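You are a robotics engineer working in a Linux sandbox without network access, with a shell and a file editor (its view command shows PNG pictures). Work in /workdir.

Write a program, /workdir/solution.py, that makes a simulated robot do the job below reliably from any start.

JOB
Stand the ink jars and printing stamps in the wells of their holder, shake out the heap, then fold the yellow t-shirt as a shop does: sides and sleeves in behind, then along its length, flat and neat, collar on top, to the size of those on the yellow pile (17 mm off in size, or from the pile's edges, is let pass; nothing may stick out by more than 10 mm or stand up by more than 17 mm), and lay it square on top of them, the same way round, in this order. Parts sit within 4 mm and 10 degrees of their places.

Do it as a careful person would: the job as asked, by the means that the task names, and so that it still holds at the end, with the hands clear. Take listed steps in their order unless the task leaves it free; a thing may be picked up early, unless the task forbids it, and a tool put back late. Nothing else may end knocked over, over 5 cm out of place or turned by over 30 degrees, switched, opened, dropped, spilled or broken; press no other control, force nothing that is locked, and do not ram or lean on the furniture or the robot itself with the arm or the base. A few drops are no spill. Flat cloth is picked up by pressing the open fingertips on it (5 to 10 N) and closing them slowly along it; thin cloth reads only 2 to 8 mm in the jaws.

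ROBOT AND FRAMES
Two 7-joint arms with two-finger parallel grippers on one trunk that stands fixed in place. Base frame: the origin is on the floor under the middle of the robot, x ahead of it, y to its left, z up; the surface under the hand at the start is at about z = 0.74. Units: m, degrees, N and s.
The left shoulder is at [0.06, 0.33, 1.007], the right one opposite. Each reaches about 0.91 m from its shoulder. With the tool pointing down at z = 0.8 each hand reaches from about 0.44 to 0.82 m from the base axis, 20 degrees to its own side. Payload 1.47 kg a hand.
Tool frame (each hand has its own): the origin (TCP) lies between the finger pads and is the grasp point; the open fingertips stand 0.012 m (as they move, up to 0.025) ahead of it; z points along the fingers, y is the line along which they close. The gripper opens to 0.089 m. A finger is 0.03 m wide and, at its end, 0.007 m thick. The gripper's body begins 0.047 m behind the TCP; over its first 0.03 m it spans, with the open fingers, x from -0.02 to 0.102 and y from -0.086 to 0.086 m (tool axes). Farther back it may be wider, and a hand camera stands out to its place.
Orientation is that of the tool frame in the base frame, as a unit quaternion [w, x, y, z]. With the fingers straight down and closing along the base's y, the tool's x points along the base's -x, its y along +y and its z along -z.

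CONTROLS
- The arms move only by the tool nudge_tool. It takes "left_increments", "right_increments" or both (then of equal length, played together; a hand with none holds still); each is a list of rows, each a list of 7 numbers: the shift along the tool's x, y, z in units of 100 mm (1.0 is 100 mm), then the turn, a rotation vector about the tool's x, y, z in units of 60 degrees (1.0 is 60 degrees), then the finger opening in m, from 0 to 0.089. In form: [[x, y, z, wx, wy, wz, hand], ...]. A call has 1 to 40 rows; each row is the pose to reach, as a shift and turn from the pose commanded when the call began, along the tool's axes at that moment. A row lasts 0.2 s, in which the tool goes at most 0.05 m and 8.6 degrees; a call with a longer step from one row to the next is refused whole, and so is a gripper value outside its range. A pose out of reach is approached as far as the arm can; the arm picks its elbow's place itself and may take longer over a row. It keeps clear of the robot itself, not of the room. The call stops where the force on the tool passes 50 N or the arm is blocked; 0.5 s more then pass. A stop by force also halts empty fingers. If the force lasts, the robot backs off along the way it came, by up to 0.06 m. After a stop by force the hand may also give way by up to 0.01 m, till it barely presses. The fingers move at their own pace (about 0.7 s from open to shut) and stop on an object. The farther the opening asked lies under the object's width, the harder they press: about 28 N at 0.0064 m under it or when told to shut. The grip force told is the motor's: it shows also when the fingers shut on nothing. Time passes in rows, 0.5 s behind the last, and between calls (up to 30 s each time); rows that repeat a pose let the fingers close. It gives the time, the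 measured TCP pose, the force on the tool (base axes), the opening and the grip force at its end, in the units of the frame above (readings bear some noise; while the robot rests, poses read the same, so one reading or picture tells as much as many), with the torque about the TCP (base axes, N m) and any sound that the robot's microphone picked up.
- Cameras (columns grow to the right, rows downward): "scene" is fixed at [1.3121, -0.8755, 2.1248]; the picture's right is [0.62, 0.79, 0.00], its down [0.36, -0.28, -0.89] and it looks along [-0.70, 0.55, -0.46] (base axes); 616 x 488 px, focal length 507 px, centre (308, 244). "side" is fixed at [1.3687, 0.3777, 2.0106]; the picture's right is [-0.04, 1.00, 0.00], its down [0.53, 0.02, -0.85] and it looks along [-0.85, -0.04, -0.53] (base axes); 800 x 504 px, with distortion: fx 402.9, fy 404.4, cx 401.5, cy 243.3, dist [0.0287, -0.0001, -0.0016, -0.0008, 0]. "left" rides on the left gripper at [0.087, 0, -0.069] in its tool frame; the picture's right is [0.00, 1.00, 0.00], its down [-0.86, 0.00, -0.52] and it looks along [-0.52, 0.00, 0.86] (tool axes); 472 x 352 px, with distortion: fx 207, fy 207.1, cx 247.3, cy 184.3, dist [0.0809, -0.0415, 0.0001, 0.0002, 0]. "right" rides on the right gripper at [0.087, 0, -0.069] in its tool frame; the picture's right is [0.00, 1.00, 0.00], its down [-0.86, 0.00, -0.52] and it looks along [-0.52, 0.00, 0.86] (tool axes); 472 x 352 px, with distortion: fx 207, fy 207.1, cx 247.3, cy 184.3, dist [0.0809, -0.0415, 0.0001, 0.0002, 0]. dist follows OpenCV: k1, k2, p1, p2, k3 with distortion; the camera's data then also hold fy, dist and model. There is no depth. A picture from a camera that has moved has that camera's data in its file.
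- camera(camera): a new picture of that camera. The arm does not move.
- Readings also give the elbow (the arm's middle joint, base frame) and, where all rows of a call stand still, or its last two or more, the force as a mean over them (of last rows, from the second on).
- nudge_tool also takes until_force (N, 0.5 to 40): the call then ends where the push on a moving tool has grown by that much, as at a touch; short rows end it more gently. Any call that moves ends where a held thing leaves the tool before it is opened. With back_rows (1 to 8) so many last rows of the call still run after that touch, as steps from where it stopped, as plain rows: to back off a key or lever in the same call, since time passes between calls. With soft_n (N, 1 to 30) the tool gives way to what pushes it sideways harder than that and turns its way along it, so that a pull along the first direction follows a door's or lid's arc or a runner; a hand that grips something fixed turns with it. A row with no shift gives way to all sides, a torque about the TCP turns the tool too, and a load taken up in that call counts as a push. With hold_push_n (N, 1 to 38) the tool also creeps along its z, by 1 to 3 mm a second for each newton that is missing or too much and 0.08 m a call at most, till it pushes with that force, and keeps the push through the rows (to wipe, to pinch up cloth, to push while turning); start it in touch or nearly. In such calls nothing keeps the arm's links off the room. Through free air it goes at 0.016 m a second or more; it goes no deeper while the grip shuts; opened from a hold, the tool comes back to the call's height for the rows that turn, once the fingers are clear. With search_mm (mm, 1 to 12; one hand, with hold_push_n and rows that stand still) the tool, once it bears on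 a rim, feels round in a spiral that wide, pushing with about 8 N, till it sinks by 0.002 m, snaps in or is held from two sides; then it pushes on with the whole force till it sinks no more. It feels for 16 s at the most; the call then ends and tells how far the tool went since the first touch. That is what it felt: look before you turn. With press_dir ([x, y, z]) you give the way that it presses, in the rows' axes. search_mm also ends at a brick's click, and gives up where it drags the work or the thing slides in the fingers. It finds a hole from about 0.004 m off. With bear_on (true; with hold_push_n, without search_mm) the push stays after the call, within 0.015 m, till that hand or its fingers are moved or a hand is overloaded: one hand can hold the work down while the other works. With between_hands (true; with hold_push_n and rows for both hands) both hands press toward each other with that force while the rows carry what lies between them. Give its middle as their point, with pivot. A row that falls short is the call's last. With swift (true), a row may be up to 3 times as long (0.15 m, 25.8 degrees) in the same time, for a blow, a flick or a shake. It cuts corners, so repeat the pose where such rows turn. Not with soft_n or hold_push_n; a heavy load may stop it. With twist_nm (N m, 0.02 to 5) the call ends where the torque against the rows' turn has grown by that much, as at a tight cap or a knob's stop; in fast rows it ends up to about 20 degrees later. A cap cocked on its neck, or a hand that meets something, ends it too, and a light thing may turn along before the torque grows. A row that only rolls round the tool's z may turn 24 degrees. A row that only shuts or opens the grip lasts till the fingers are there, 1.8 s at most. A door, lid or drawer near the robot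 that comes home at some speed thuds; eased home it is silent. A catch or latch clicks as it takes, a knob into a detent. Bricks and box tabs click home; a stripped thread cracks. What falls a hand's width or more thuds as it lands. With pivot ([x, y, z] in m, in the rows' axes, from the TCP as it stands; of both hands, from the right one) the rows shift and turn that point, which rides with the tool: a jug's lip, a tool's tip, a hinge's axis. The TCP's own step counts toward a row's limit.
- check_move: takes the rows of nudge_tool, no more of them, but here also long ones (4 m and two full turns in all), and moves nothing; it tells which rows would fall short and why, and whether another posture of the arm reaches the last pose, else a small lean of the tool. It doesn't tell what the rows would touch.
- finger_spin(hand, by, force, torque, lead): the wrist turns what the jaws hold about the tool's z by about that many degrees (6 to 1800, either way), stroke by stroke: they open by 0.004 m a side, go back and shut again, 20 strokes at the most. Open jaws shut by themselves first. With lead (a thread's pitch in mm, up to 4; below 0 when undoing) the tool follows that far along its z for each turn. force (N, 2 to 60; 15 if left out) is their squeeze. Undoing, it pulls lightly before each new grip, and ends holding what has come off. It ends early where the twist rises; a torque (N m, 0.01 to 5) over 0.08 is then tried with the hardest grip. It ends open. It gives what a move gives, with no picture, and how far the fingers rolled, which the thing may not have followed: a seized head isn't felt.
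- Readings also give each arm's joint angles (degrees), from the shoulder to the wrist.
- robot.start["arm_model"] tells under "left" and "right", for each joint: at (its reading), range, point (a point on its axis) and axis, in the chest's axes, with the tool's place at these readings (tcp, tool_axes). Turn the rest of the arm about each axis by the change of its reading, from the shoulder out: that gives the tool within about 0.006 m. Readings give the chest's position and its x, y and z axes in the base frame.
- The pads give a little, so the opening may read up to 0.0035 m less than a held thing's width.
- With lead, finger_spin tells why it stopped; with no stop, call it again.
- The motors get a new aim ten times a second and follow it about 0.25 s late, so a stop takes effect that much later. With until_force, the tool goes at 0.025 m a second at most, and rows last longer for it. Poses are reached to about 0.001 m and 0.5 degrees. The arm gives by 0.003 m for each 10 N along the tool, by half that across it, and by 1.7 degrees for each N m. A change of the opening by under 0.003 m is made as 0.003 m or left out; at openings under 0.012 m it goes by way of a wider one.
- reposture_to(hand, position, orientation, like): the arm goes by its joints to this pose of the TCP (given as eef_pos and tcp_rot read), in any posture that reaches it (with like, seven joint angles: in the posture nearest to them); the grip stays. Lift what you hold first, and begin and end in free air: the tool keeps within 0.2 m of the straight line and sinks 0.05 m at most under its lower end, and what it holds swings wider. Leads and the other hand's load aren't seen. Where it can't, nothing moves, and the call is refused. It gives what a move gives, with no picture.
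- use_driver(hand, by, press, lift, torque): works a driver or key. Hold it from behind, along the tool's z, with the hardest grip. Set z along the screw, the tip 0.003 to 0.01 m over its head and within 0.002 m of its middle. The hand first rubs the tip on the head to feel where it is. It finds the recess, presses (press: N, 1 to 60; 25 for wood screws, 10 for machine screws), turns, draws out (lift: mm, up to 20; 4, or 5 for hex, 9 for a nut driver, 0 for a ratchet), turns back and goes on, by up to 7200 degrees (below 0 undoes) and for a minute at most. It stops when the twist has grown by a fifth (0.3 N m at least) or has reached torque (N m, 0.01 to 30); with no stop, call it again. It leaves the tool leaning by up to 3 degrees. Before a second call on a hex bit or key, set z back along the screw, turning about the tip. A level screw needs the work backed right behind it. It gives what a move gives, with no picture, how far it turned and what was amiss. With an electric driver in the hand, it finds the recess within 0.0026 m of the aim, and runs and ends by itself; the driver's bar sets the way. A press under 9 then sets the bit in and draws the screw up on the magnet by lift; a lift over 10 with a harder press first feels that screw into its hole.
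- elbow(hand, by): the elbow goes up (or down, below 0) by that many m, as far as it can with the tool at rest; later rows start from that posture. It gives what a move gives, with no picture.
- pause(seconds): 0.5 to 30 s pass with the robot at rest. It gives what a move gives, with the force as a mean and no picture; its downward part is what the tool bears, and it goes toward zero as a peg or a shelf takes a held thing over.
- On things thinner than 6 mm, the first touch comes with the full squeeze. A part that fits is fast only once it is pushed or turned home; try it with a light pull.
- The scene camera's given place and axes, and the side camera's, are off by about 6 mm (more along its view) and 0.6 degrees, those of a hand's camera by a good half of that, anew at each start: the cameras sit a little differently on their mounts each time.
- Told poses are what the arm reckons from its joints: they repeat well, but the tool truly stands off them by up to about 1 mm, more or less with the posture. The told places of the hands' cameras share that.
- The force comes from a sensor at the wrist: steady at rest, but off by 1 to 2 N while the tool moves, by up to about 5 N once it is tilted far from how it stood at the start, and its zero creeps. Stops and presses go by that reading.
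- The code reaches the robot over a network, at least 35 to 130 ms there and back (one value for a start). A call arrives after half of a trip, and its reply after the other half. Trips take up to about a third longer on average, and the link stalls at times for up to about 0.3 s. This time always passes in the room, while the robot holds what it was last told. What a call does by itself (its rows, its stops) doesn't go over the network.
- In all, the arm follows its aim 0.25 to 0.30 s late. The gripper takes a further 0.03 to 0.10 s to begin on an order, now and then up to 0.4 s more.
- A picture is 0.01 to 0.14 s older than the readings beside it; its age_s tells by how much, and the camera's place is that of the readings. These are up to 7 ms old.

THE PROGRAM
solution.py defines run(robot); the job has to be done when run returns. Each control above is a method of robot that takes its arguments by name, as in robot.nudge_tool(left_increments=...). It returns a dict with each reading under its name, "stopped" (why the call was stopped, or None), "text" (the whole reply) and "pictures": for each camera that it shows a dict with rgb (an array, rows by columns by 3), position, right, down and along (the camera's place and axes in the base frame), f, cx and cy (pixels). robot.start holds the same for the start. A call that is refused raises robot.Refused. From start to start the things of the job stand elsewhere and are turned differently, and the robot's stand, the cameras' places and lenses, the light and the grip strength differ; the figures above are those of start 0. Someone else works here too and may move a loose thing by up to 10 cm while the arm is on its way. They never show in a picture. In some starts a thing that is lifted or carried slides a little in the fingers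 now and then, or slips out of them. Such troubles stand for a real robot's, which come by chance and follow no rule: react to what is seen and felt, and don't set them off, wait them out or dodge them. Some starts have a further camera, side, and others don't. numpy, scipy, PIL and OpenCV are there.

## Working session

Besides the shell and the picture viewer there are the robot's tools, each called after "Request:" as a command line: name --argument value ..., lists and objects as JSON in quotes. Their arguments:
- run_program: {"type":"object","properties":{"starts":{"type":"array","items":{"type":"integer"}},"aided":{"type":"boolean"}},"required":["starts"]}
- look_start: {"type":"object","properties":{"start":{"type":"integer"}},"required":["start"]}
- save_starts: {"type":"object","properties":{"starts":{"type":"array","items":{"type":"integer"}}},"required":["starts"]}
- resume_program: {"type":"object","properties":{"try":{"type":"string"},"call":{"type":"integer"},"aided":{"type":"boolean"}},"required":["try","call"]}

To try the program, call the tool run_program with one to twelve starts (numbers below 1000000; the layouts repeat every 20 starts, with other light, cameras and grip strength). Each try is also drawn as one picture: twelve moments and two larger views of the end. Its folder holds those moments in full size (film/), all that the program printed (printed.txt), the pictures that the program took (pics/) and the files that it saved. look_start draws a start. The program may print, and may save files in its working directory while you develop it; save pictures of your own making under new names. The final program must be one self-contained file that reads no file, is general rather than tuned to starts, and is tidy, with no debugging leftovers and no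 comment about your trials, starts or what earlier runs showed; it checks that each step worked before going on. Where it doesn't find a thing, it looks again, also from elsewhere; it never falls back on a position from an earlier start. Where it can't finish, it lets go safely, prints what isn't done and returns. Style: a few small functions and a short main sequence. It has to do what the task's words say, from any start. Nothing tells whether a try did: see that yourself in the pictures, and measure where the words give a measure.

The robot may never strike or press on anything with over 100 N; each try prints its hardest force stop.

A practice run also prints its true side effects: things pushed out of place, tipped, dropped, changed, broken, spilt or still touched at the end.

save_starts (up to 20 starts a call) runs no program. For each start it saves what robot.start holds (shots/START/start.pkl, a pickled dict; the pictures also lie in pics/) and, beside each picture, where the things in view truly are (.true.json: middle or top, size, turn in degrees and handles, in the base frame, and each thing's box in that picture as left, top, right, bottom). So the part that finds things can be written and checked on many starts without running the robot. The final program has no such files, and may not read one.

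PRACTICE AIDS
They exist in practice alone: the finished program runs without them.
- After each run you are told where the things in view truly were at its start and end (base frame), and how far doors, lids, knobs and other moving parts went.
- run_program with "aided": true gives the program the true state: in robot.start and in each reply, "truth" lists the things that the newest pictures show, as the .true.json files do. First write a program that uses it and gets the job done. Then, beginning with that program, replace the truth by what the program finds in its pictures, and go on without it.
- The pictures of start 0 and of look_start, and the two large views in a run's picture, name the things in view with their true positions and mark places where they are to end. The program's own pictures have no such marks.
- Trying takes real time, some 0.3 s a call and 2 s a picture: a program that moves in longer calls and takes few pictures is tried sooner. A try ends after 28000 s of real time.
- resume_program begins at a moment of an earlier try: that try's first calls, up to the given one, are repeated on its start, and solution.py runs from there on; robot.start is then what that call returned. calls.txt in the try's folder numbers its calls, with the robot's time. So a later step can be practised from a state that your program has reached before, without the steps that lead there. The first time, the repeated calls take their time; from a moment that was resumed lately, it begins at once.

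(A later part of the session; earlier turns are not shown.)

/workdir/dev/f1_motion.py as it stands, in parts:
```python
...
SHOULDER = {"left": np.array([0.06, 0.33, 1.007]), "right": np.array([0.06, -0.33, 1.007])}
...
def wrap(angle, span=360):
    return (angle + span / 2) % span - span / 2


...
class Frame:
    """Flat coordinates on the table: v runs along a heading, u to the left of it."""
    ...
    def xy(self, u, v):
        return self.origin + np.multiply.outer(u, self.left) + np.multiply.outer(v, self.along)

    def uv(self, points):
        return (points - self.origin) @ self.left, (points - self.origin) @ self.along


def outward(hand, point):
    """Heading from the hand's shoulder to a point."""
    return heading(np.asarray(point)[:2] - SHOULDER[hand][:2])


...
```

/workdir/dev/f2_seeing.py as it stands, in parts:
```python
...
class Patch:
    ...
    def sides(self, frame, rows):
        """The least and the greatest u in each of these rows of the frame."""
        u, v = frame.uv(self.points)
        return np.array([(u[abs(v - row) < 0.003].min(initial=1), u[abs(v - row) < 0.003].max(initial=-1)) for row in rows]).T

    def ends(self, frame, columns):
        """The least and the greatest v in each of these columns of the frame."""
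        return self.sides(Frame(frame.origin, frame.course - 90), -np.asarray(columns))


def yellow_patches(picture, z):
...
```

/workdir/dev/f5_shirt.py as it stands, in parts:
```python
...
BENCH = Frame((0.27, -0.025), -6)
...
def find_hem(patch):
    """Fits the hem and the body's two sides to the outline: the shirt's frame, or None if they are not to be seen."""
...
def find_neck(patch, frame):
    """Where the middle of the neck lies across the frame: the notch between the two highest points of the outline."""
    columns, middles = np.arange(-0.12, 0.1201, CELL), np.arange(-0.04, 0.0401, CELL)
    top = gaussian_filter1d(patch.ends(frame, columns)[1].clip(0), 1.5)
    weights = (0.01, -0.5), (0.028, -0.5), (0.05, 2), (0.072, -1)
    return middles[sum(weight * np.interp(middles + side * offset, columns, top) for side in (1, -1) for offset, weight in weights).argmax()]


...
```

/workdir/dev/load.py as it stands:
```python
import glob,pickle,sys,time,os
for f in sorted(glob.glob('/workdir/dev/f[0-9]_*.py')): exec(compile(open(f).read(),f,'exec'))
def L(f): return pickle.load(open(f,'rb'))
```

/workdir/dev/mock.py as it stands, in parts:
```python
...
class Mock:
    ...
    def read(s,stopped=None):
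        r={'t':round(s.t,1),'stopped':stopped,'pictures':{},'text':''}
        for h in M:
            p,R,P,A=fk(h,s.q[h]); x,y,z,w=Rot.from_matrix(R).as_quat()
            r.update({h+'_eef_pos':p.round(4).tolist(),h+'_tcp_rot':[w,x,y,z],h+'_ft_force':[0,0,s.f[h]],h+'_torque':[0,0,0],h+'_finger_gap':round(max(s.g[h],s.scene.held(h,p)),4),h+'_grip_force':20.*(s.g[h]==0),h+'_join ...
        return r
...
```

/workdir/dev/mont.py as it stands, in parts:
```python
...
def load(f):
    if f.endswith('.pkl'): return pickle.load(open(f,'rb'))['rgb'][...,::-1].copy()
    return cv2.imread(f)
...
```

```bash
cd /workdir/runs; sed -n 205,232p 017_start16/log.txt | cut -c1-250; ls 017_start16 | tr '\n' ' '; cd ../dev; python3 - <<'E'
exec(open('load.py').read())
for f in sorted(glob.glob('/workdir/runs/017_start16/shot_*pile0.pkl')+glob.glob('/workdir/runs/017_start16/shot_*push.pkl')):
    p=L(f); print(f[-20:],[(q['name'],np.round(q['centre'],3).tolist(),q.get('yaw'),q.get('size')) for q in p['all'] if 'folded' in q['name']])
import json
for i in range(20):
    T=json.load(open(f'/workdir/shots/{i}/pics/000_scene.true.json'))
    T=T if isinstance(T,list) else T.get('things',T)
    q=[q for q in T if 'folded' in q['name'] and 'yellow' in q['name']]
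    q=max(q,key=lambda q:q['centre'][2]); fr=Frame(q['centre'][:2],q['yaw']+90); s=fr.xy(-.108,0)
    print(i,np.round(fr.origin,3),round(wrap(fr.course)),'side dist',np.linalg.norm(s-SHOULDER['right'][:2]).round(3),'out',round(outward('right',s)), [ (x['name'],np.round(x['centre'][:2],2).tolist()) for x in T if 'yellow' not in x['name'] and 'jar' not in x['name'] and 'stamp' not in x['name']] if i in (0,16) else '')
E
```

```text
  [184 3s t=333.7 ] R[0.5048,-0.6605,1.0567] g0.0889 F[0.0,-0.7,-0.2] T[0.08,-0.03,0.04] q[-50,0,8,109,21,54,-52]
SNAP 27 pile0 call 185 0.77 t 333.7 real 992
  [186 1s t=334.8 ] R[0.5051,-0.66,1.0565] g0.0889 F[0.1,-0.7,-0.2] T[0.08,-0.02,0.04] q[-50,0,8,109,20,54,-52]
  [187 2s t=336.3 ] R[0.6335,-0.7132,1.0565] g0.0889 F[0.1,-0.3,-0.1] T[0.03,-0.01,0.03] q[-38,28,0,72,17,61,-44]
SNAP 28 pile0 call 188 0.77 t 336.3 real 996
see_pile F(0.6896,-0.7169,-15.8)
way_in (0.425,35,0.24)
  [189 3s t=339.9 ] R[0.6766,-0.8413,0.91] g0.0889 F[-0.2,-0.4,-0.5] T[0.02,-0.06,0.02] q[-29,61,-18,44,0,52,71]
  [190 11s t=348.0 ] R[0.7432,-0.3969,0.7649] g0.0884 F[2.0,-6.0,10.3] T[0.03,-0.49,-0.18] q[-6,58,-1,62,5,60,62]
  [191 5s t=350.2 ] R[0.7422,-0.4093,0.8823] g0.0889 F[-0.1,-0.6,-0.7] T[0.07,-0.03,0.0] q[-7,54,-1,50,4,78,62]
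  [192 1s t=351.2 ] R[0.741,-0.4091,0.8942] g0.0889 F[-0.1,-0.5,-0.3] T[0.04,-0.02,-0.01] q[-7,52,-1,51,4,78,62]
  [193 2s t=353.2 ] R[0.6314,-0.2985,1.0555] g0.0889 F[-0.1,-0.1,-0.3] T[0.0,-0.04,0.0] q[-6,0,10,112,-2,44,5]
SNAP 29 push call 194 0.77 t 353.2 real 1019
  [195 1s t=355.1 ] R[0.6317,-0.2989,1.0565] g0.0889 F[0.0,-0.3,-0.4] T[0.03,-0.04,0.02] q[-6,0,10,111,-2,44,5]
  [196 1s t=356.4 ] R[0.7303,-0.2916,1.0565] g0.0889 F[-0.2,-0.7,-0.5] T[0.09,-0.08,0.04] q[3,20,1,86,-2,50,5]
SNAP 30 push call 197 0.77 t 356.4 real 1023
see_pile F(0.7787,-0.3042,62.8)
  [198 2s t=358.5 ] R[0.8417,-0.175,0.9062] g0.0889 F[-0.1,0.3,-0.2] T[-0.05,-0.05,-0.02] q[4,60,12,46,0,52,-55]
  [199 10s t=364.6 ] R[0.7271,-0.4044,0.7563] g0.0889 F[0.2,0.3,-0.1] T[0.02,-0.01,0.01] q[-8,56,4,67,-7,58,-64]
  [200 2s t=366.8 ] R[0.7374,-0.3853,0.8919] g0.0889 F[0.1,-0.4,0.0] T[0.03,0.0,0.01] q[-5,51,4,54,-7,78,-64]
  [201 2s t=368.6 ] R[0.7375,-0.3852,0.8943] g0.0889 F[-0.2,-0.3,-0.2] T[0.02,-0.05,0.0] q[-5,51,4,53,-7,78,-64]
  [202 2s t=370.5 ] R[0.6238,-0.5185,1.0566] g0.0889 F[0.0,-0.3,-0.4] T[0.03,-0.04,0.03] q[-18,5,-3,104,12,48,-28]
SNAP 31 push call 203 0.77 t 370.5 real 1042
see_pile F(0.6842,-0.5037,66.9)
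  [204 4s t=374.2 ] R[0.4499,-0.1161,0.8932] g0.0889 F[0.2,-0.4,-0.3] T[0.04,0.01,0.0] q[8,-2,18,133,10,45,116]
  [205 2s t=376.0 ] L[0.4679,0.033,0.9066] g0.0296 F[0.6,-0.3,0.2] T[0.06,0.08,-0.03] q[6,9,29,118,3,50,-65]
  [206 1s t=377.2 ] L[0.4689,0.0331,0.8037] g0.0564 F[0.8,-0.6,0.8] T[0.1,0.12,-0.03] q[5,21,30,124,-5,34,-61] R[0.4494,-0.1163,0.8031] g0.0559 F[0.6,-0.4,-0.1] T[0.03,0.08,0.01] q[9,10,18,138,8,29,117]
  [207 6s t=378.6 ] L[0.4691,0.0328,0.7663] g0.0564 F[0.3,0.1,3.6] T[0.01,0.09,-0.01] q[7,26,26,124,-9,29,-58] R[0.4506,-0.1176,0.7656] g0.0559 F[0.2,-0.5,1.0] T[0.06,0.01,-0.01] q[10,16,16,138,6,22,117]
calls.txt film film.png log.txt pics printed.txt shot_001_rawstart.pkl shot_002_rawstart.pkl shot_003_rawstart.pkl shot_004_start.pkl shot_005_rawstart.pkl shot_006_rawstart.pkl shot_007_rawbadpart.pkl shot_008_rawbadpart.pkl shot_009_rawpart.pkl shot_010_rawpart.pkl shot_011_rawpart.pkl shot_012_rawpart.pkl shot_013_rawpart.pkl shot_014_rawpart.pkl shot_015_rawpart.pkl shot_016_rawpart.pkl shot_017_rawpart.pkl shot_018_rawpart.pkl shot_019_rawpart.pkl shot_020_heap.pkl shot_021_heap.pkl shot_022_A.pkl shot_023_A.pkl shot_024_B.pkl shot_025_S.pkl shot_026_S2.pkl shot_027_pile0.pkl shot_028_pile0.pkl shot_029_push.pkl shot_030_push.pkl shot_031_push.pkl shot_032_rawhangside.pkl shot_033_rawhangleft.pkl shot_034_rawhangright.pkl solution.py 6/shot_027_pile0.pkl [('folded yellow t-shirt', [0.69, -0.718, 0.771], -106.0, [0.189, 0.229, 0.021]), ('folded yellow t-shirt', [0.688, -0.715, 0.75], -108.0, [0.189, 0.229, 0.021])]
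6/shot_028_pile0.pkl [('folded yellow t-shirt', [0.69, -0.718, 0.771], -106.0, [0.189, 0.229, 0.021]), ('folded yellow t-shirt', [0.688, -0.715, 0.75], -108.0, [0.189, 0.229, 0.021])]
16/shot_029_push.pkl [('folded yellow t-shirt', [0.792, -0.271, 0.771], -117.0, [0.189, 0.229, 0.021]), ('folded yellow t-shirt', [0.767, -0.336, 0.75], -137.0, [0.189, 0.229, 0.021])]
16/shot_030_push.pkl [('folded yellow t-shirt', [0.792, -0.271, 0.771], -117.0, [0.189, 0.229, 0.021]), ('folded yellow t-shirt', [0.767, -0.336, 0.75], -137.0, [0.189, 0.229, 0.021])]
16/shot_031_push.pkl [('folded yellow t-shirt', [0.682, -0.509, 0.771], -110.0, [0.189, 0.229, 0.021]), ('folded yellow t-shirt', [0.694, -0.505, 0.75], -120.0, [0.189, 0.229, 0.021])]Traceback (most recent call last):
  File "<stdin>", line 9, in <module>
ValueError: max() iterable argument is empty
```

```bash
cd /workdir/runs; for s in 4 7; do echo == $s; grep -n -B6 "TROUBLE fold_sides" 017_start$s/log.txt | grep -v TEXT | sed -E 's/ T\[[^]]*\]//g' | cut -c1-230; done; for s in 9 2; do echo == $s; grep -B16 "_S\b\|SNAP [0-9]* S " 017_start$s/log.txt | sed -E 's/ T\[[^]]*\]//g' | cut -c1-230; done; grep "TEXT" 017_start4/log.txt | tail -1; tail -5 017_start4/calls.txt | cut -c1-600
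```

```text
== 4
149-  [134 7s t=234.3 ] L[0.6537,-0.0646,0.7677] g0.038 F[0.0,-0.2,0.8] q[30,65,7,49,-7,65,-135] R[0.3036,-0.1126,0.7667] g0.038 F[0.1,0.0,1.5] q[38,-1,3,159,0,22,34]
150-  [135 6s t=235.2 ] L[0.654,-0.0653,0.7669] g0.038 F[-0.4,0.5,3.5] q[30,65,7,49,-7,64,-135] R[0.3037,-0.1123,0.7662] g0.0384 F[-1.3,-1.1,7.5] q[38,-1,3,158,0,22,34]
151-  [136 6s t=235.9 ] L[0.6545,-0.0656,0.7667] g0.0384 F[-1.1,0.8,5.3] q[30,66,7,49,-7,65,-135] R[0.3037,-0.1123,0.7662] g0.0384 F[-1.2,-1.2,6.9] q[38,-1,3,158,0,22,34]
152-  [137 17s t=237.7 ] L[0.6555,-0.071,0.7673] g0.0046 F[0.1,0.8,3.9] q[31,66,7,49,-7,64,-135] R[0.3048,-0.1175,0.7669] g0.0046 F[-0.9,0.7,5.4] q[38,-1,3,159,1,22,32]
153-  [138 47s t=243.6 ] L[0.2874,-0.1066,1.1322] g0.0042 F[0.1,-0.4,-0.7] q[46,4,18,85,-2,91,55] R[0.6251,-0.156,1.1336] g0.0046 F[0.1,-0.8,-0.8] q[35,31,-33,50,16,100,-154]
155:TROUBLE fold_sides 138 an arm fell short of its goal
== 7
146-  [131 6s t=241.4 ] L[0.6542,-0.0622,0.7682] g0.0384 F[-0.7,-0.1,2.9] q[30,65,7,49,-8,65,-133] R[0.3033,-0.1151,0.7668] g0.0381 F[-0.1,0.8,2.0] q[43,-1,-1,159,0,22,31]
147-  [132 6s t=242.2 ] L[0.6547,-0.0627,0.768] g0.0384 F[-1.0,0.6,3.8] q[30,65,7,49,-8,65,-133] R[0.3032,-0.1148,0.7662] g0.0381 F[-1.6,-0.7,7.7] q[43,-1,-1,159,0,22,31]
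148-  [133 6s t=243.1 ] L[0.6544,-0.0625,0.7678] g0.0384 F[-0.3,-0.1,5.0] q[30,65,7,50,-8,64,-133] R[0.3032,-0.1148,0.7662] g0.0381 F[-1.5,-0.6,7.3] q[43,-1,-1,159,0,22,31]
149-  [134 18s t=245.0 ] L[0.6557,-0.0683,0.7681] g0.0045 F[-0.7,0.8,5.3] q[30,65,8,50,-8,63,-133] R[0.3048,-0.1207,0.7668] g0.0045 F[0.0,1.5,4.7] q[42,-2,-2,159,0,22,30]
150-  [135 53s t=250.9 ] L[0.2904,-0.1023,1.1315] g0.0039 F[0.4,-0.2,-0.5] q[46,4,17,85,-1,92,52] R[0.6265,-0.1567,1.1331] g0.0039 F[-0.1,0.1,-0.2] q[36,32,-36,50,19,101,-154]
152:TROUBLE fold_sides 135 an arm fell short of its goal
== 9
  [163 3s t=284.1 ] L[0.6554,-0.0628,0.8066] g0.0385 F[-0.8,-0.1,-0.1] q[30,62,8,49,-7,68,-134] R[0.3075,-0.1249,0.8042] g0.0374 F[-0.1,-0.5,-0.4] q[36,-10,4,159,2,31,28]
  [164 6s t=285.6 ] L[0.6546,-0.0629,0.7678] g0.0385 F[-0.7,0.3,2.3] q[30,65,8,49,-8,65,-134] R[0.3092,-0.1245,0.7671] g0.0374 F[-0.5,-0.8,3.8] q[35,-1,4,159,1,22,29]
  [165 8s t=286.6 ] L[0.6548,-0.0631,0.7675] g0.0385 F[-1.5,0.8,4.3] q[30,66,8,49,-8,65,-134] R[0.3092,-0.1243,0.7669] g0.0382 F[-1.2,-1.5,5.5] q[35,-1,5,159,0,22,29]
  [166 7s t=287.4 ] L[0.6544,-0.0631,0.7674] g0.0385 F[-0.8,1.4,5.4] q[30,64,8,51,-8,63,-133] R[0.3092,-0.1243,0.7669] g0.0382 F[-0.9,-1.5,5.9] q[35,-1,5,159,0,22,29]
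  [167 18s t=289.3 ] L[0.6558,-0.0689,0.7681] g0.0036 F[-0.9,0.7,5.3] q[30,65,8,49,-8,64,-133] R[0.3108,-0.1299,0.7671] g0.004 F[0.3,0.4,4.8] q[34,-2,4,160,0,22,28]
  [168 52s t=295.5 ] L[0.2875,-0.1136,1.1313] g0.0032 F[-0.9,0.2,-0.5] q[46,6,18,83,-2,92,56] R[0.6241,-0.157,1.1319] g0.004 F[-0.3,-0.5,-0.7] q[32,31,-27,50,14,101,-152]
  TEXT t: 295.5 left_eef_pos: [0.2875, -0.1136, 1.1313] left_tcp_rot: [-0.001, 0.998, -0.067, -0.002] left_ft_force: [-0.9, 0.2, -0.5] left_torque: [-0.02, -0.14, -0.05] left_finger_gap: 0.0032 left_grip_force: 27.7 left_joint ang
  [169 8s t=297.2 ] L[0.2879,-0.1129,1.1303] g0.0032 F[-0.2,0.0,-0.3] q[46,6,18,83,-2,91,56] R[0.6266,-0.1569,1.1338] g0.004 F[-0.2,-0.4,-0.6] q[31,32,-27,48,14,102,-152]
  TEXT t: 297.2 left_eef_pos: [0.2879, -0.1129, 1.1303] left_tcp_rot: [-0.001, 0.998, -0.066, -0.002] left_ft_force: [-0.2, 0.0, -0.3] left_torque: [0.0, -0.06, -0.04] left_finger_gap: 0.0032 left_grip_force: 27.8 left_joint angle
draw_taut 0.3391
  [170 55s t=304.7 ] L[0.2877,-0.1086,0.7792] g0.0032 F[-0.5,0.3,-0.1] q[50,22,13,123,-9,35,61] R[0.6252,-0.1423,0.7786] g0.004 F[-0.1,-0.2,-0.2] q[35,39,-20,96,18,47,-156]
  [171 9s t=306.2 ] L[0.2865,-0.1201,0.8089] g0.0295 F[-0.4,0.0,0.1] q[50,20,14,120,-8,41,61] R[0.6241,-0.1544,0.8077] g0.0299 F[0.0,-0.2,-0.7] q[34,35,-21,97,16,50,-156]
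  [172 1s t=307.6 ] L[0.2818,-0.1096,0.9126] g0.0295 F[-0.1,0.4,-0.7] q[48,-5,16,144,5,13,52] R[0.624,-0.1546,0.9062] g0.0299 F[-0.5,-0.3,-0.7] q[36,28,-23,92,12,62,-154]
  [173 1s t=309.2 ] L[0.281,-0.1102,0.913] g0.0295 F[0.0,0.3,-0.3] q[47,-5,17,144,4,13,53] R[0.6242,-0.1544,0.8929] g0.0889 F[0.1,-0.5,-0.4] q[36,29,-23,93,13,61,-154]
  [174 3s t=312.1 ] L[0.3601,0.3998,1.0243] g0.0295 F[-0.4,0.0,0.0] q[-14,-34,1,138,1,76,-14]
  [175 4s t=316.7 ] R[0.4339,-0.0468,1.1563] g0.0889 F[-0.2,-0.5,-0.5] q[0,-21,36,110,-3,67,38]
SNAP 25 S call 176 0.767 t 316.7 real 859
== 2
  [139 2s t=248.3 ] R[0.313,-0.1108,0.8918] g0.0887 F[-0.1,0.2,0.0] q[38,-21,2,151,1,50,31]
  [140 5s t=251.6 ] L[0.6505,-0.0655,0.9061] g0.0299 F[-0.2,0.4,-0.1] q[30,53,9,50,-7,73,-134]
  [141 3s t=253.7 ] L[0.6527,-0.0663,0.8057] g0.038 F[-0.3,0.2,-0.3] q[30,62,9,49,-8,68,-134] R[0.3122,-0.1113,0.8042] g0.038 F[-0.3,-0.1,0.1] q[38,-7,3,156,1,31,31]
  [142 8s t=255.2 ] L[0.6527,-0.0655,0.7683] g0.038 F[-0.1,0.0,1.8] q[30,65,9,49,-9,65,-134] R[0.3129,-0.1106,0.7669] g0.038 F[-0.7,-0.4,2.4] q[37,0,4,157,0,23,32]
  [143 8s t=256.0 ] L[0.653,-0.0658,0.7679] g0.038 F[-1.2,0.7,4.1] q[30,65,9,49,-9,65,-134] R[0.313,-0.1104,0.7665] g0.038 F[-1.6,-1.3,7.1] q[37,1,4,157,0,23,32]
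  [144 8s t=256.9 ] L[0.6533,-0.066,0.7679] g0.0383 F[-1.4,0.8,5.3] q[30,66,9,49,-9,65,-134] R[0.313,-0.1104,0.7665] g0.038 F[-1.3,-1.2,7.1] q[37,1,4,156,0,23,32]
  [145 17s t=258.7 ] L[0.6547,-0.0709,0.7683] g0.0052 F[-1.0,1.6,6.0] q[30,65,9,50,-9,63,-133] R[0.314,-0.1159,0.7672] g0.0052 F[-0.4,1.6,4.9] q[37,0,3,157,0,22,31]
  [146 61s t=266.1 ] L[0.2851,-0.1171,1.1307] g0.0032 F[0.3,0.3,-0.4] q[47,7,18,82,-2,91,60] R[0.6178,-0.1555,1.131] g0.0049 F[-0.2,0.0,-0.2] q[18,29,-2,50,1,102,-146]
  [147 8s t=267.2 ] L[0.278,-0.1202,1.1354] g0.0032 F[0.0,0.3,-0.6] q[48,6,18,82,-2,92,61] R[0.6231,-0.1557,1.1355] g0.0049 F[-0.4,-0.2,-0.3] q[18,30,-2,48,1,101,-147]
draw_taut 0.3441
  [148 59s t=274.5 ] L[0.2801,-0.1078,0.7787] g0.0035 F[-0.2,0.8,0.4] q[50,22,13,124,-8,35,65] R[0.6236,-0.1438,0.7789] g0.0049 F[-0.3,0.2,0.5] q[17,37,1,98,-1,45,-144]
  [149 13s t=276.1 ] L[0.279,-0.1197,0.8089] g0.0296 F[-0.4,0.4,-0.2] q[51,19,14,121,-7,40,65] R[0.6226,-0.1559,0.8092] g0.0299 F[-0.1,0.1,0.3] q[16,33,1,99,-1,48,-145]
  [150 2s t=277.7 ] L[0.2742,-0.1091,0.9134] g0.0296 F[0.7,0.5,-1.0] q[48,-6,16,145,5,13,56] R[0.6235,-0.1557,0.9042] g0.0299 F[0.0,0.1,0.2] q[15,26,2,93,-1,61,-145]
  [151 1s t=279.3 ] R[0.6231,-0.1562,0.8927] g0.0887 F[0.0,0.1,-0.1] q[15,27,2,94,-1,60,-145]
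  [152 3s t=282.3 ] L[0.3604,0.3998,1.0248] g0.0296 F[0.1,0.5,-0.2] q[-14,-34,1,138,0,76,-14]
  [153 6s t=286.7 ] R[0.4339,-0.0465,1.1563] g0.0887 F[0.1,0.2,-0.1] q[1,-20,36,110,-3,66,38]
SNAP 24 S call 154 0.768 t 286.7 real 797
  TEXT t: 243.6 left_eef_pos: [0.2874, -0.1066, 1.1322] left_tcp_rot: [0.0, 0.997, -0.075, 0.002] left_ft_force: [0.1, -0.4, -0.7] left_torque: [0.04, -0.01, -0.01] left_finger_gap: 0.0042 left_grip_force: 5.4 left_joint angles: [45.7, 4.5, 17.9, 84.6, -1.5, 90.9, 55
134 234.3 s nudge_tool
135 235.2 s nudge_tool
136 235.9 s nudge_tool
137 237.7 s nudge_tool
138 243.6 s nudge_tool
```

```bash
cd /workdir/dev; python3 meas.py ../runs/017_start{9,1}/shot_*_S2.pkl ../runs/017_start{9,1}/shot_*_P[12].pkl; H=0.16 python3 sheet.py ../v/a.png 420 1700 ../runs/017_start9/shot_*_P[12].pkl / ../runs/017_start9/shot_*hangside.pkl ../runs/017_start9/shot_*hangright.pkl; python3 - <<'E'
exec(open('load.py').read())
p=L(glob.glob('/workdir/runs/017_start9/shot_*_P2.pkl')[0]); print(p['truth'])
E
```

```text
9 R [-96 -89 -82 -74 -80 -85 -89] L [89 96 99 99 99 98 96] W [185 186 181 173 179 183 186] neck 16 hem -14 top 406 0.767 cuffs [(34, 337), (-52, 299)]
1 R [-95 -91 -90 -90 -90 -95 -95] L [105 106 105 101  99  96  94] W [199 197 195 191 189 191 189] neck 1 hem 0 top 413 0.766 cuffs [(31, 324), (-47, 315)]
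9 P1 box [-106  102 -119  122] R [ -87  -92 -102 -106] L [ 94  96  99 102] fold [-116 -118 -113 -113 -112] top [106 116 111 112 111] 0.816 hem [(31, 76), (-45, 59)] cuff [(-10, 76), (-7, 55)]
9 P2 box [-106  101 -118  124] R [ -87  -92 -102 -105] L [ 92  97  99 100] fold [-115 -118 -113 -112 -108] top [106 118 113 112 111] 0.81 hem [(31, 77), (-46, 58)] cuff [(-12, 76), (-7, 56)]
1 P1 box [-113  118 -119  122] R [ -95 -105  -98  -91] L [104 110 118 115] fold [-115 -115 -112 -117 -118] top [113 114 110 105 103] 0.823 hem [(84, 80), (-115, 57)] cuff [(-13, 70), (-8, 43)]
1 P2 box [-114  119 -121  121] R [ -95 -106  -98  -91] L [106 110 119 115] fold [-116 -116 -117 -119 -119] top [108 113 112 106 103] 0.814 hem [(85, 79), (-114, 58)] cuff [(-11, 72), (-8, 43)]
{'name': 'yellow t-shirt', 'centre': [0.416, -0.343, 0.792], 'corners': [[0.327, -0.445, 0.785], [0.535, -0.43, 0.786], [0.508, -0.229, 0.787], [0.3, -0.271, 0.79]], 'top_z': 0.81, 'own_corners': [[0.491, -0.297, 0.788], [0.486, -0.376, 0.79], [0.498, -0.34, 0.784], [0.477, -0.338, 0.788]], 'lies_open': 0.32, 'neck': [0.534, -0.311, 0.783]}
```

View /workdir/v/a.png

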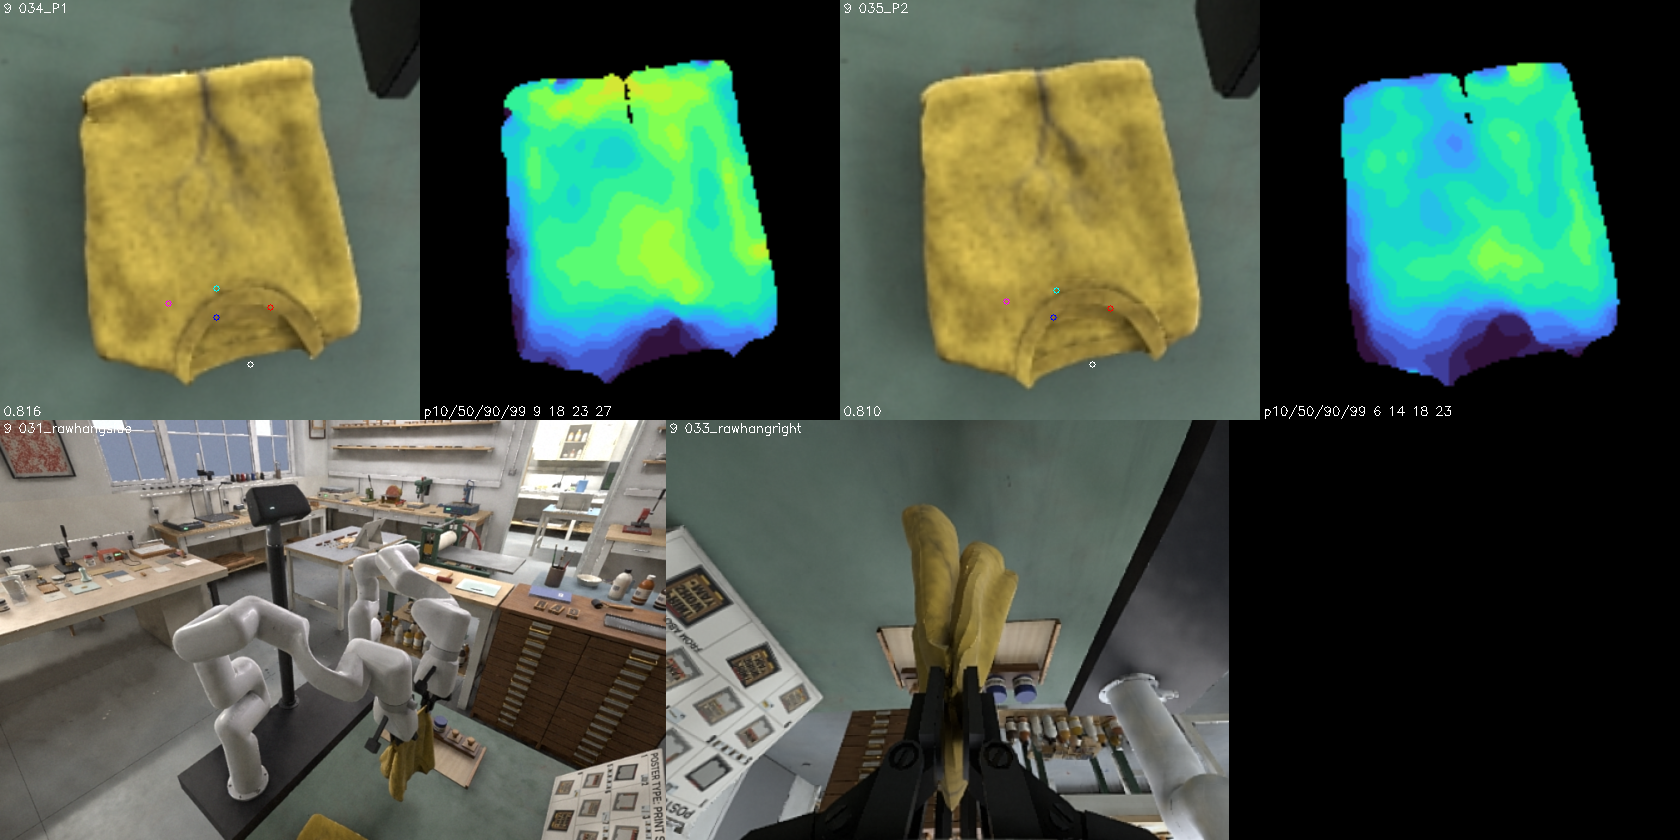

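```bash
cd /workdir/dev; python3 - <<'E'
exec(open('load.py').read())
import json
for i in range(20):
    Q=[]
    for f in glob.glob(f'/workdir/shots/{i}/pics/*.true.json'):
        T=json.load(open(f)); T=T if isinstance(T,list) else T.get('things',T)
        Q+=[q for q in T if 'folded' in q['name']]
    Q=[q for q in Q if 'yellow' in q['name']]
    if not Q: print(i,'none'); continue
    q=max(Q,key=lambda q:q['centre'][2]); fr=Frame(q['centre'][:2],q['yaw']+90); s=fr.xy(-.108,0)
    print(i,np.round(fr.origin,3),round(wrap(fr.course)),'side dist',np.linalg.norm(s-SHOULDER['right'][:2]).round(3),'out',round(outward('right',s)))
for s in (9,1):
    p=L(glob.glob(f'/workdir/runs/017_start{s}/shot_*_S2.pkl')[0]); print([np.round(BENCH.uv(np.array(c[:2])),3) for c in p['truth']['own_corners']])
p=L(glob.glob(f'/workdir/runs/017_start9/shot_*_pile0.pkl')[0]); print([(q['name'],q['centre']) for q in p['all']])
E
```

```text
0 none
1 none
2 none
3 none
4 none
5 none
6 none
7 none
8 none
9 none
10 none
11 none
12 none
13 none
14 none
15 none
16 none
17 none
18 none
19 none
[array([ 0.054, -0.011]), array([-0.051,  0.013]), array([0.034, 0.337]), array([-0.052,  0.299])]
[array([ 0.062, -0.013]), array([-0.06 , -0.004]), array([0.031, 0.325]), array([-0.047,  0.316])]
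[('fabric ink jar', [0.324, 0.245, 0.781]), ('fabric ink jar', [0.385, 0.245, 0.781]), ('fabric ink jar', [0.449, 0.245, 0.781]), ('printing stamp', [0.507, 0.245, 0.773]), ('printing stamp', [0.562, 0.246, 0.773]), ('yellow t-shirt', [0.478, -0.042, 0.748]), ('folded yellow t-shirt', [0.621, -0.659, 0.771]), ('ink holder', [0.44, 0.246, 0.757]), ('folded yellow t-shirt', [0.619, -0.654, 0.75]), ('ink board', [0.44, 0.188, 0.748])]
```

```bash
cd /workdir/dev; python3 - <<'E'
exec(open('load.py').read())
for s in (9,1,2,0,3,16,5,17):
    f=sorted(glob.glob(f'/workdir/runs/017_start{s}/shot_*_B.pkl'))[-1]; p=L(f); t=p['truth']
    patch=min(yellow_patches(p,.745),key=lambda q:np.linalg.norm(q.centre-t['centre'][:2])); fr=find_hem(patch)
    I=lambda a:(1000*np.array(a)).round().astype(int).tolist()
    print(s,[I(fr.uv(np.array(c[:2]))) for c in t['own_corners']+[t['neck']]],'neck est',I(find_neck(patch,fr)),'sides',I(patch.sides(fr,[.02,.1,.2])),'top',I(patch.ends(fr,[-.09,-.05,0,.05,.09])[1]))
    p=L(glob.glob(f'/workdir/runs/017_start{s}/shot_*_S2.pkl')[0]); t=p['truth']; patch=min(yellow_patches(p,.748),key=lambda q:np.linalg.norm(q.centre-t['centre'][:2]))
    print('   ',[I(BENCH.uv(np.array(c[:2]))) for c in t['own_corners']+[t['neck']]],I(patch.sides(BENCH,[.02,.2,.37])))
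E
python3 sheet.py ../v/a.png 400 1700 ../runs/017_start{9,1}/shot_*_B.pkl / ../runs/017_start{9,1}/shot_*_S2.pkl
```

```text
9 [[160, 5], [-138, 13], [-180, 287], [179, 318], [-2, 385]] neck est -2 sides [[-158, -157, -157], [159, 157, 158]] top [392, 401, 382, 391, 376]
    [[54, -11], [-51, 13], [34, 337], [-52, 299], [16, 402]] [[-95, -77, -89], [88, 99, 96]]
1 [[161, 4], [-153, 1], [-175, 300], [177, 295], [-3, 407]] neck est -2 sides [[-156, -159, -160], [157, 159, 159]] top [398, 414, 402, 412, 393]
    [[62, -13], [-60, -4], [31, 325], [-47, 316], [2, 409]] [[-96, -89, -95], [106, 103, 94]]
2 [[164, 8], [-152, -1], [-204, 293], [170, 308], [-15, 395]] neck est -12 sides [[-159, -159, -159], [160, 158, 158]] top [383, 392, 396, 402, 391]
    [[44, -24], [-58, 1], [20, 338], [-85, 306], [14, 399]] [[-96, -87, -99], [90, 87, 82]]
0 [[165, -4], [-135, 26], [-175, 288], [163, 305], [-18, 376]] neck est -26 sides [[-154, -159, -166], [162, 161, 156]] top [386, 389, 390, 400, 391]
    [[39, -17], [-65, 1], [12, 316], [-40, 292], [14, 396]] [[-96, -93, -93], [96, 101, 96]]
3 [[157, 13], [-158, 2], [-164, 310], [193, 298], [10, 408]] neck est 4 sides [[-161, -160, -159], [158, 160, 163]] top [398, 419, 405, 415, 395]
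    [[1, 0], [-53, -11], [42, 328], [-89, 315], [5, 411]] [[-96, -91, -95], [78, 78, 74]]
16 [[160, 8], [-147, 4], [-181, 304], [178, 296], [-4, 399]] neck est -4 sides [[-159, -161, -162], [163, 160, 162]] top [396, 407, 398, 409, 396]
    [[44, -13], [-59, 11], [11, 325], [-63, 313], [2, 407]] [[-94, -89, -97], [102, 91, 86]]
5 [[157, 3], [-151, -13], [-180, 293], [183, 300], [-7, 398]] neck est -8 sides [[-156, -159, -160], [160, 159, 157]] top [392, 403, 394, 399, 387]
    [[69, -19], [-78, 2], [27, 311], [-34, 310], [6, 396]] [[-95, -93, -97], [110, 103, 98]]
17 [[160, -3], [-152, -9], [-174, 291], [183, 292], [0, 399]] neck est -2 sides [[-157, -158, -160], [157, 158, 159]] top [393, 402, 397, 405, 390]
    [[56, -21], [-44, -4], [31, 329], [-59, 293], [13, 404]] [[-98, -91, -97], [102, 93, 86]]
```

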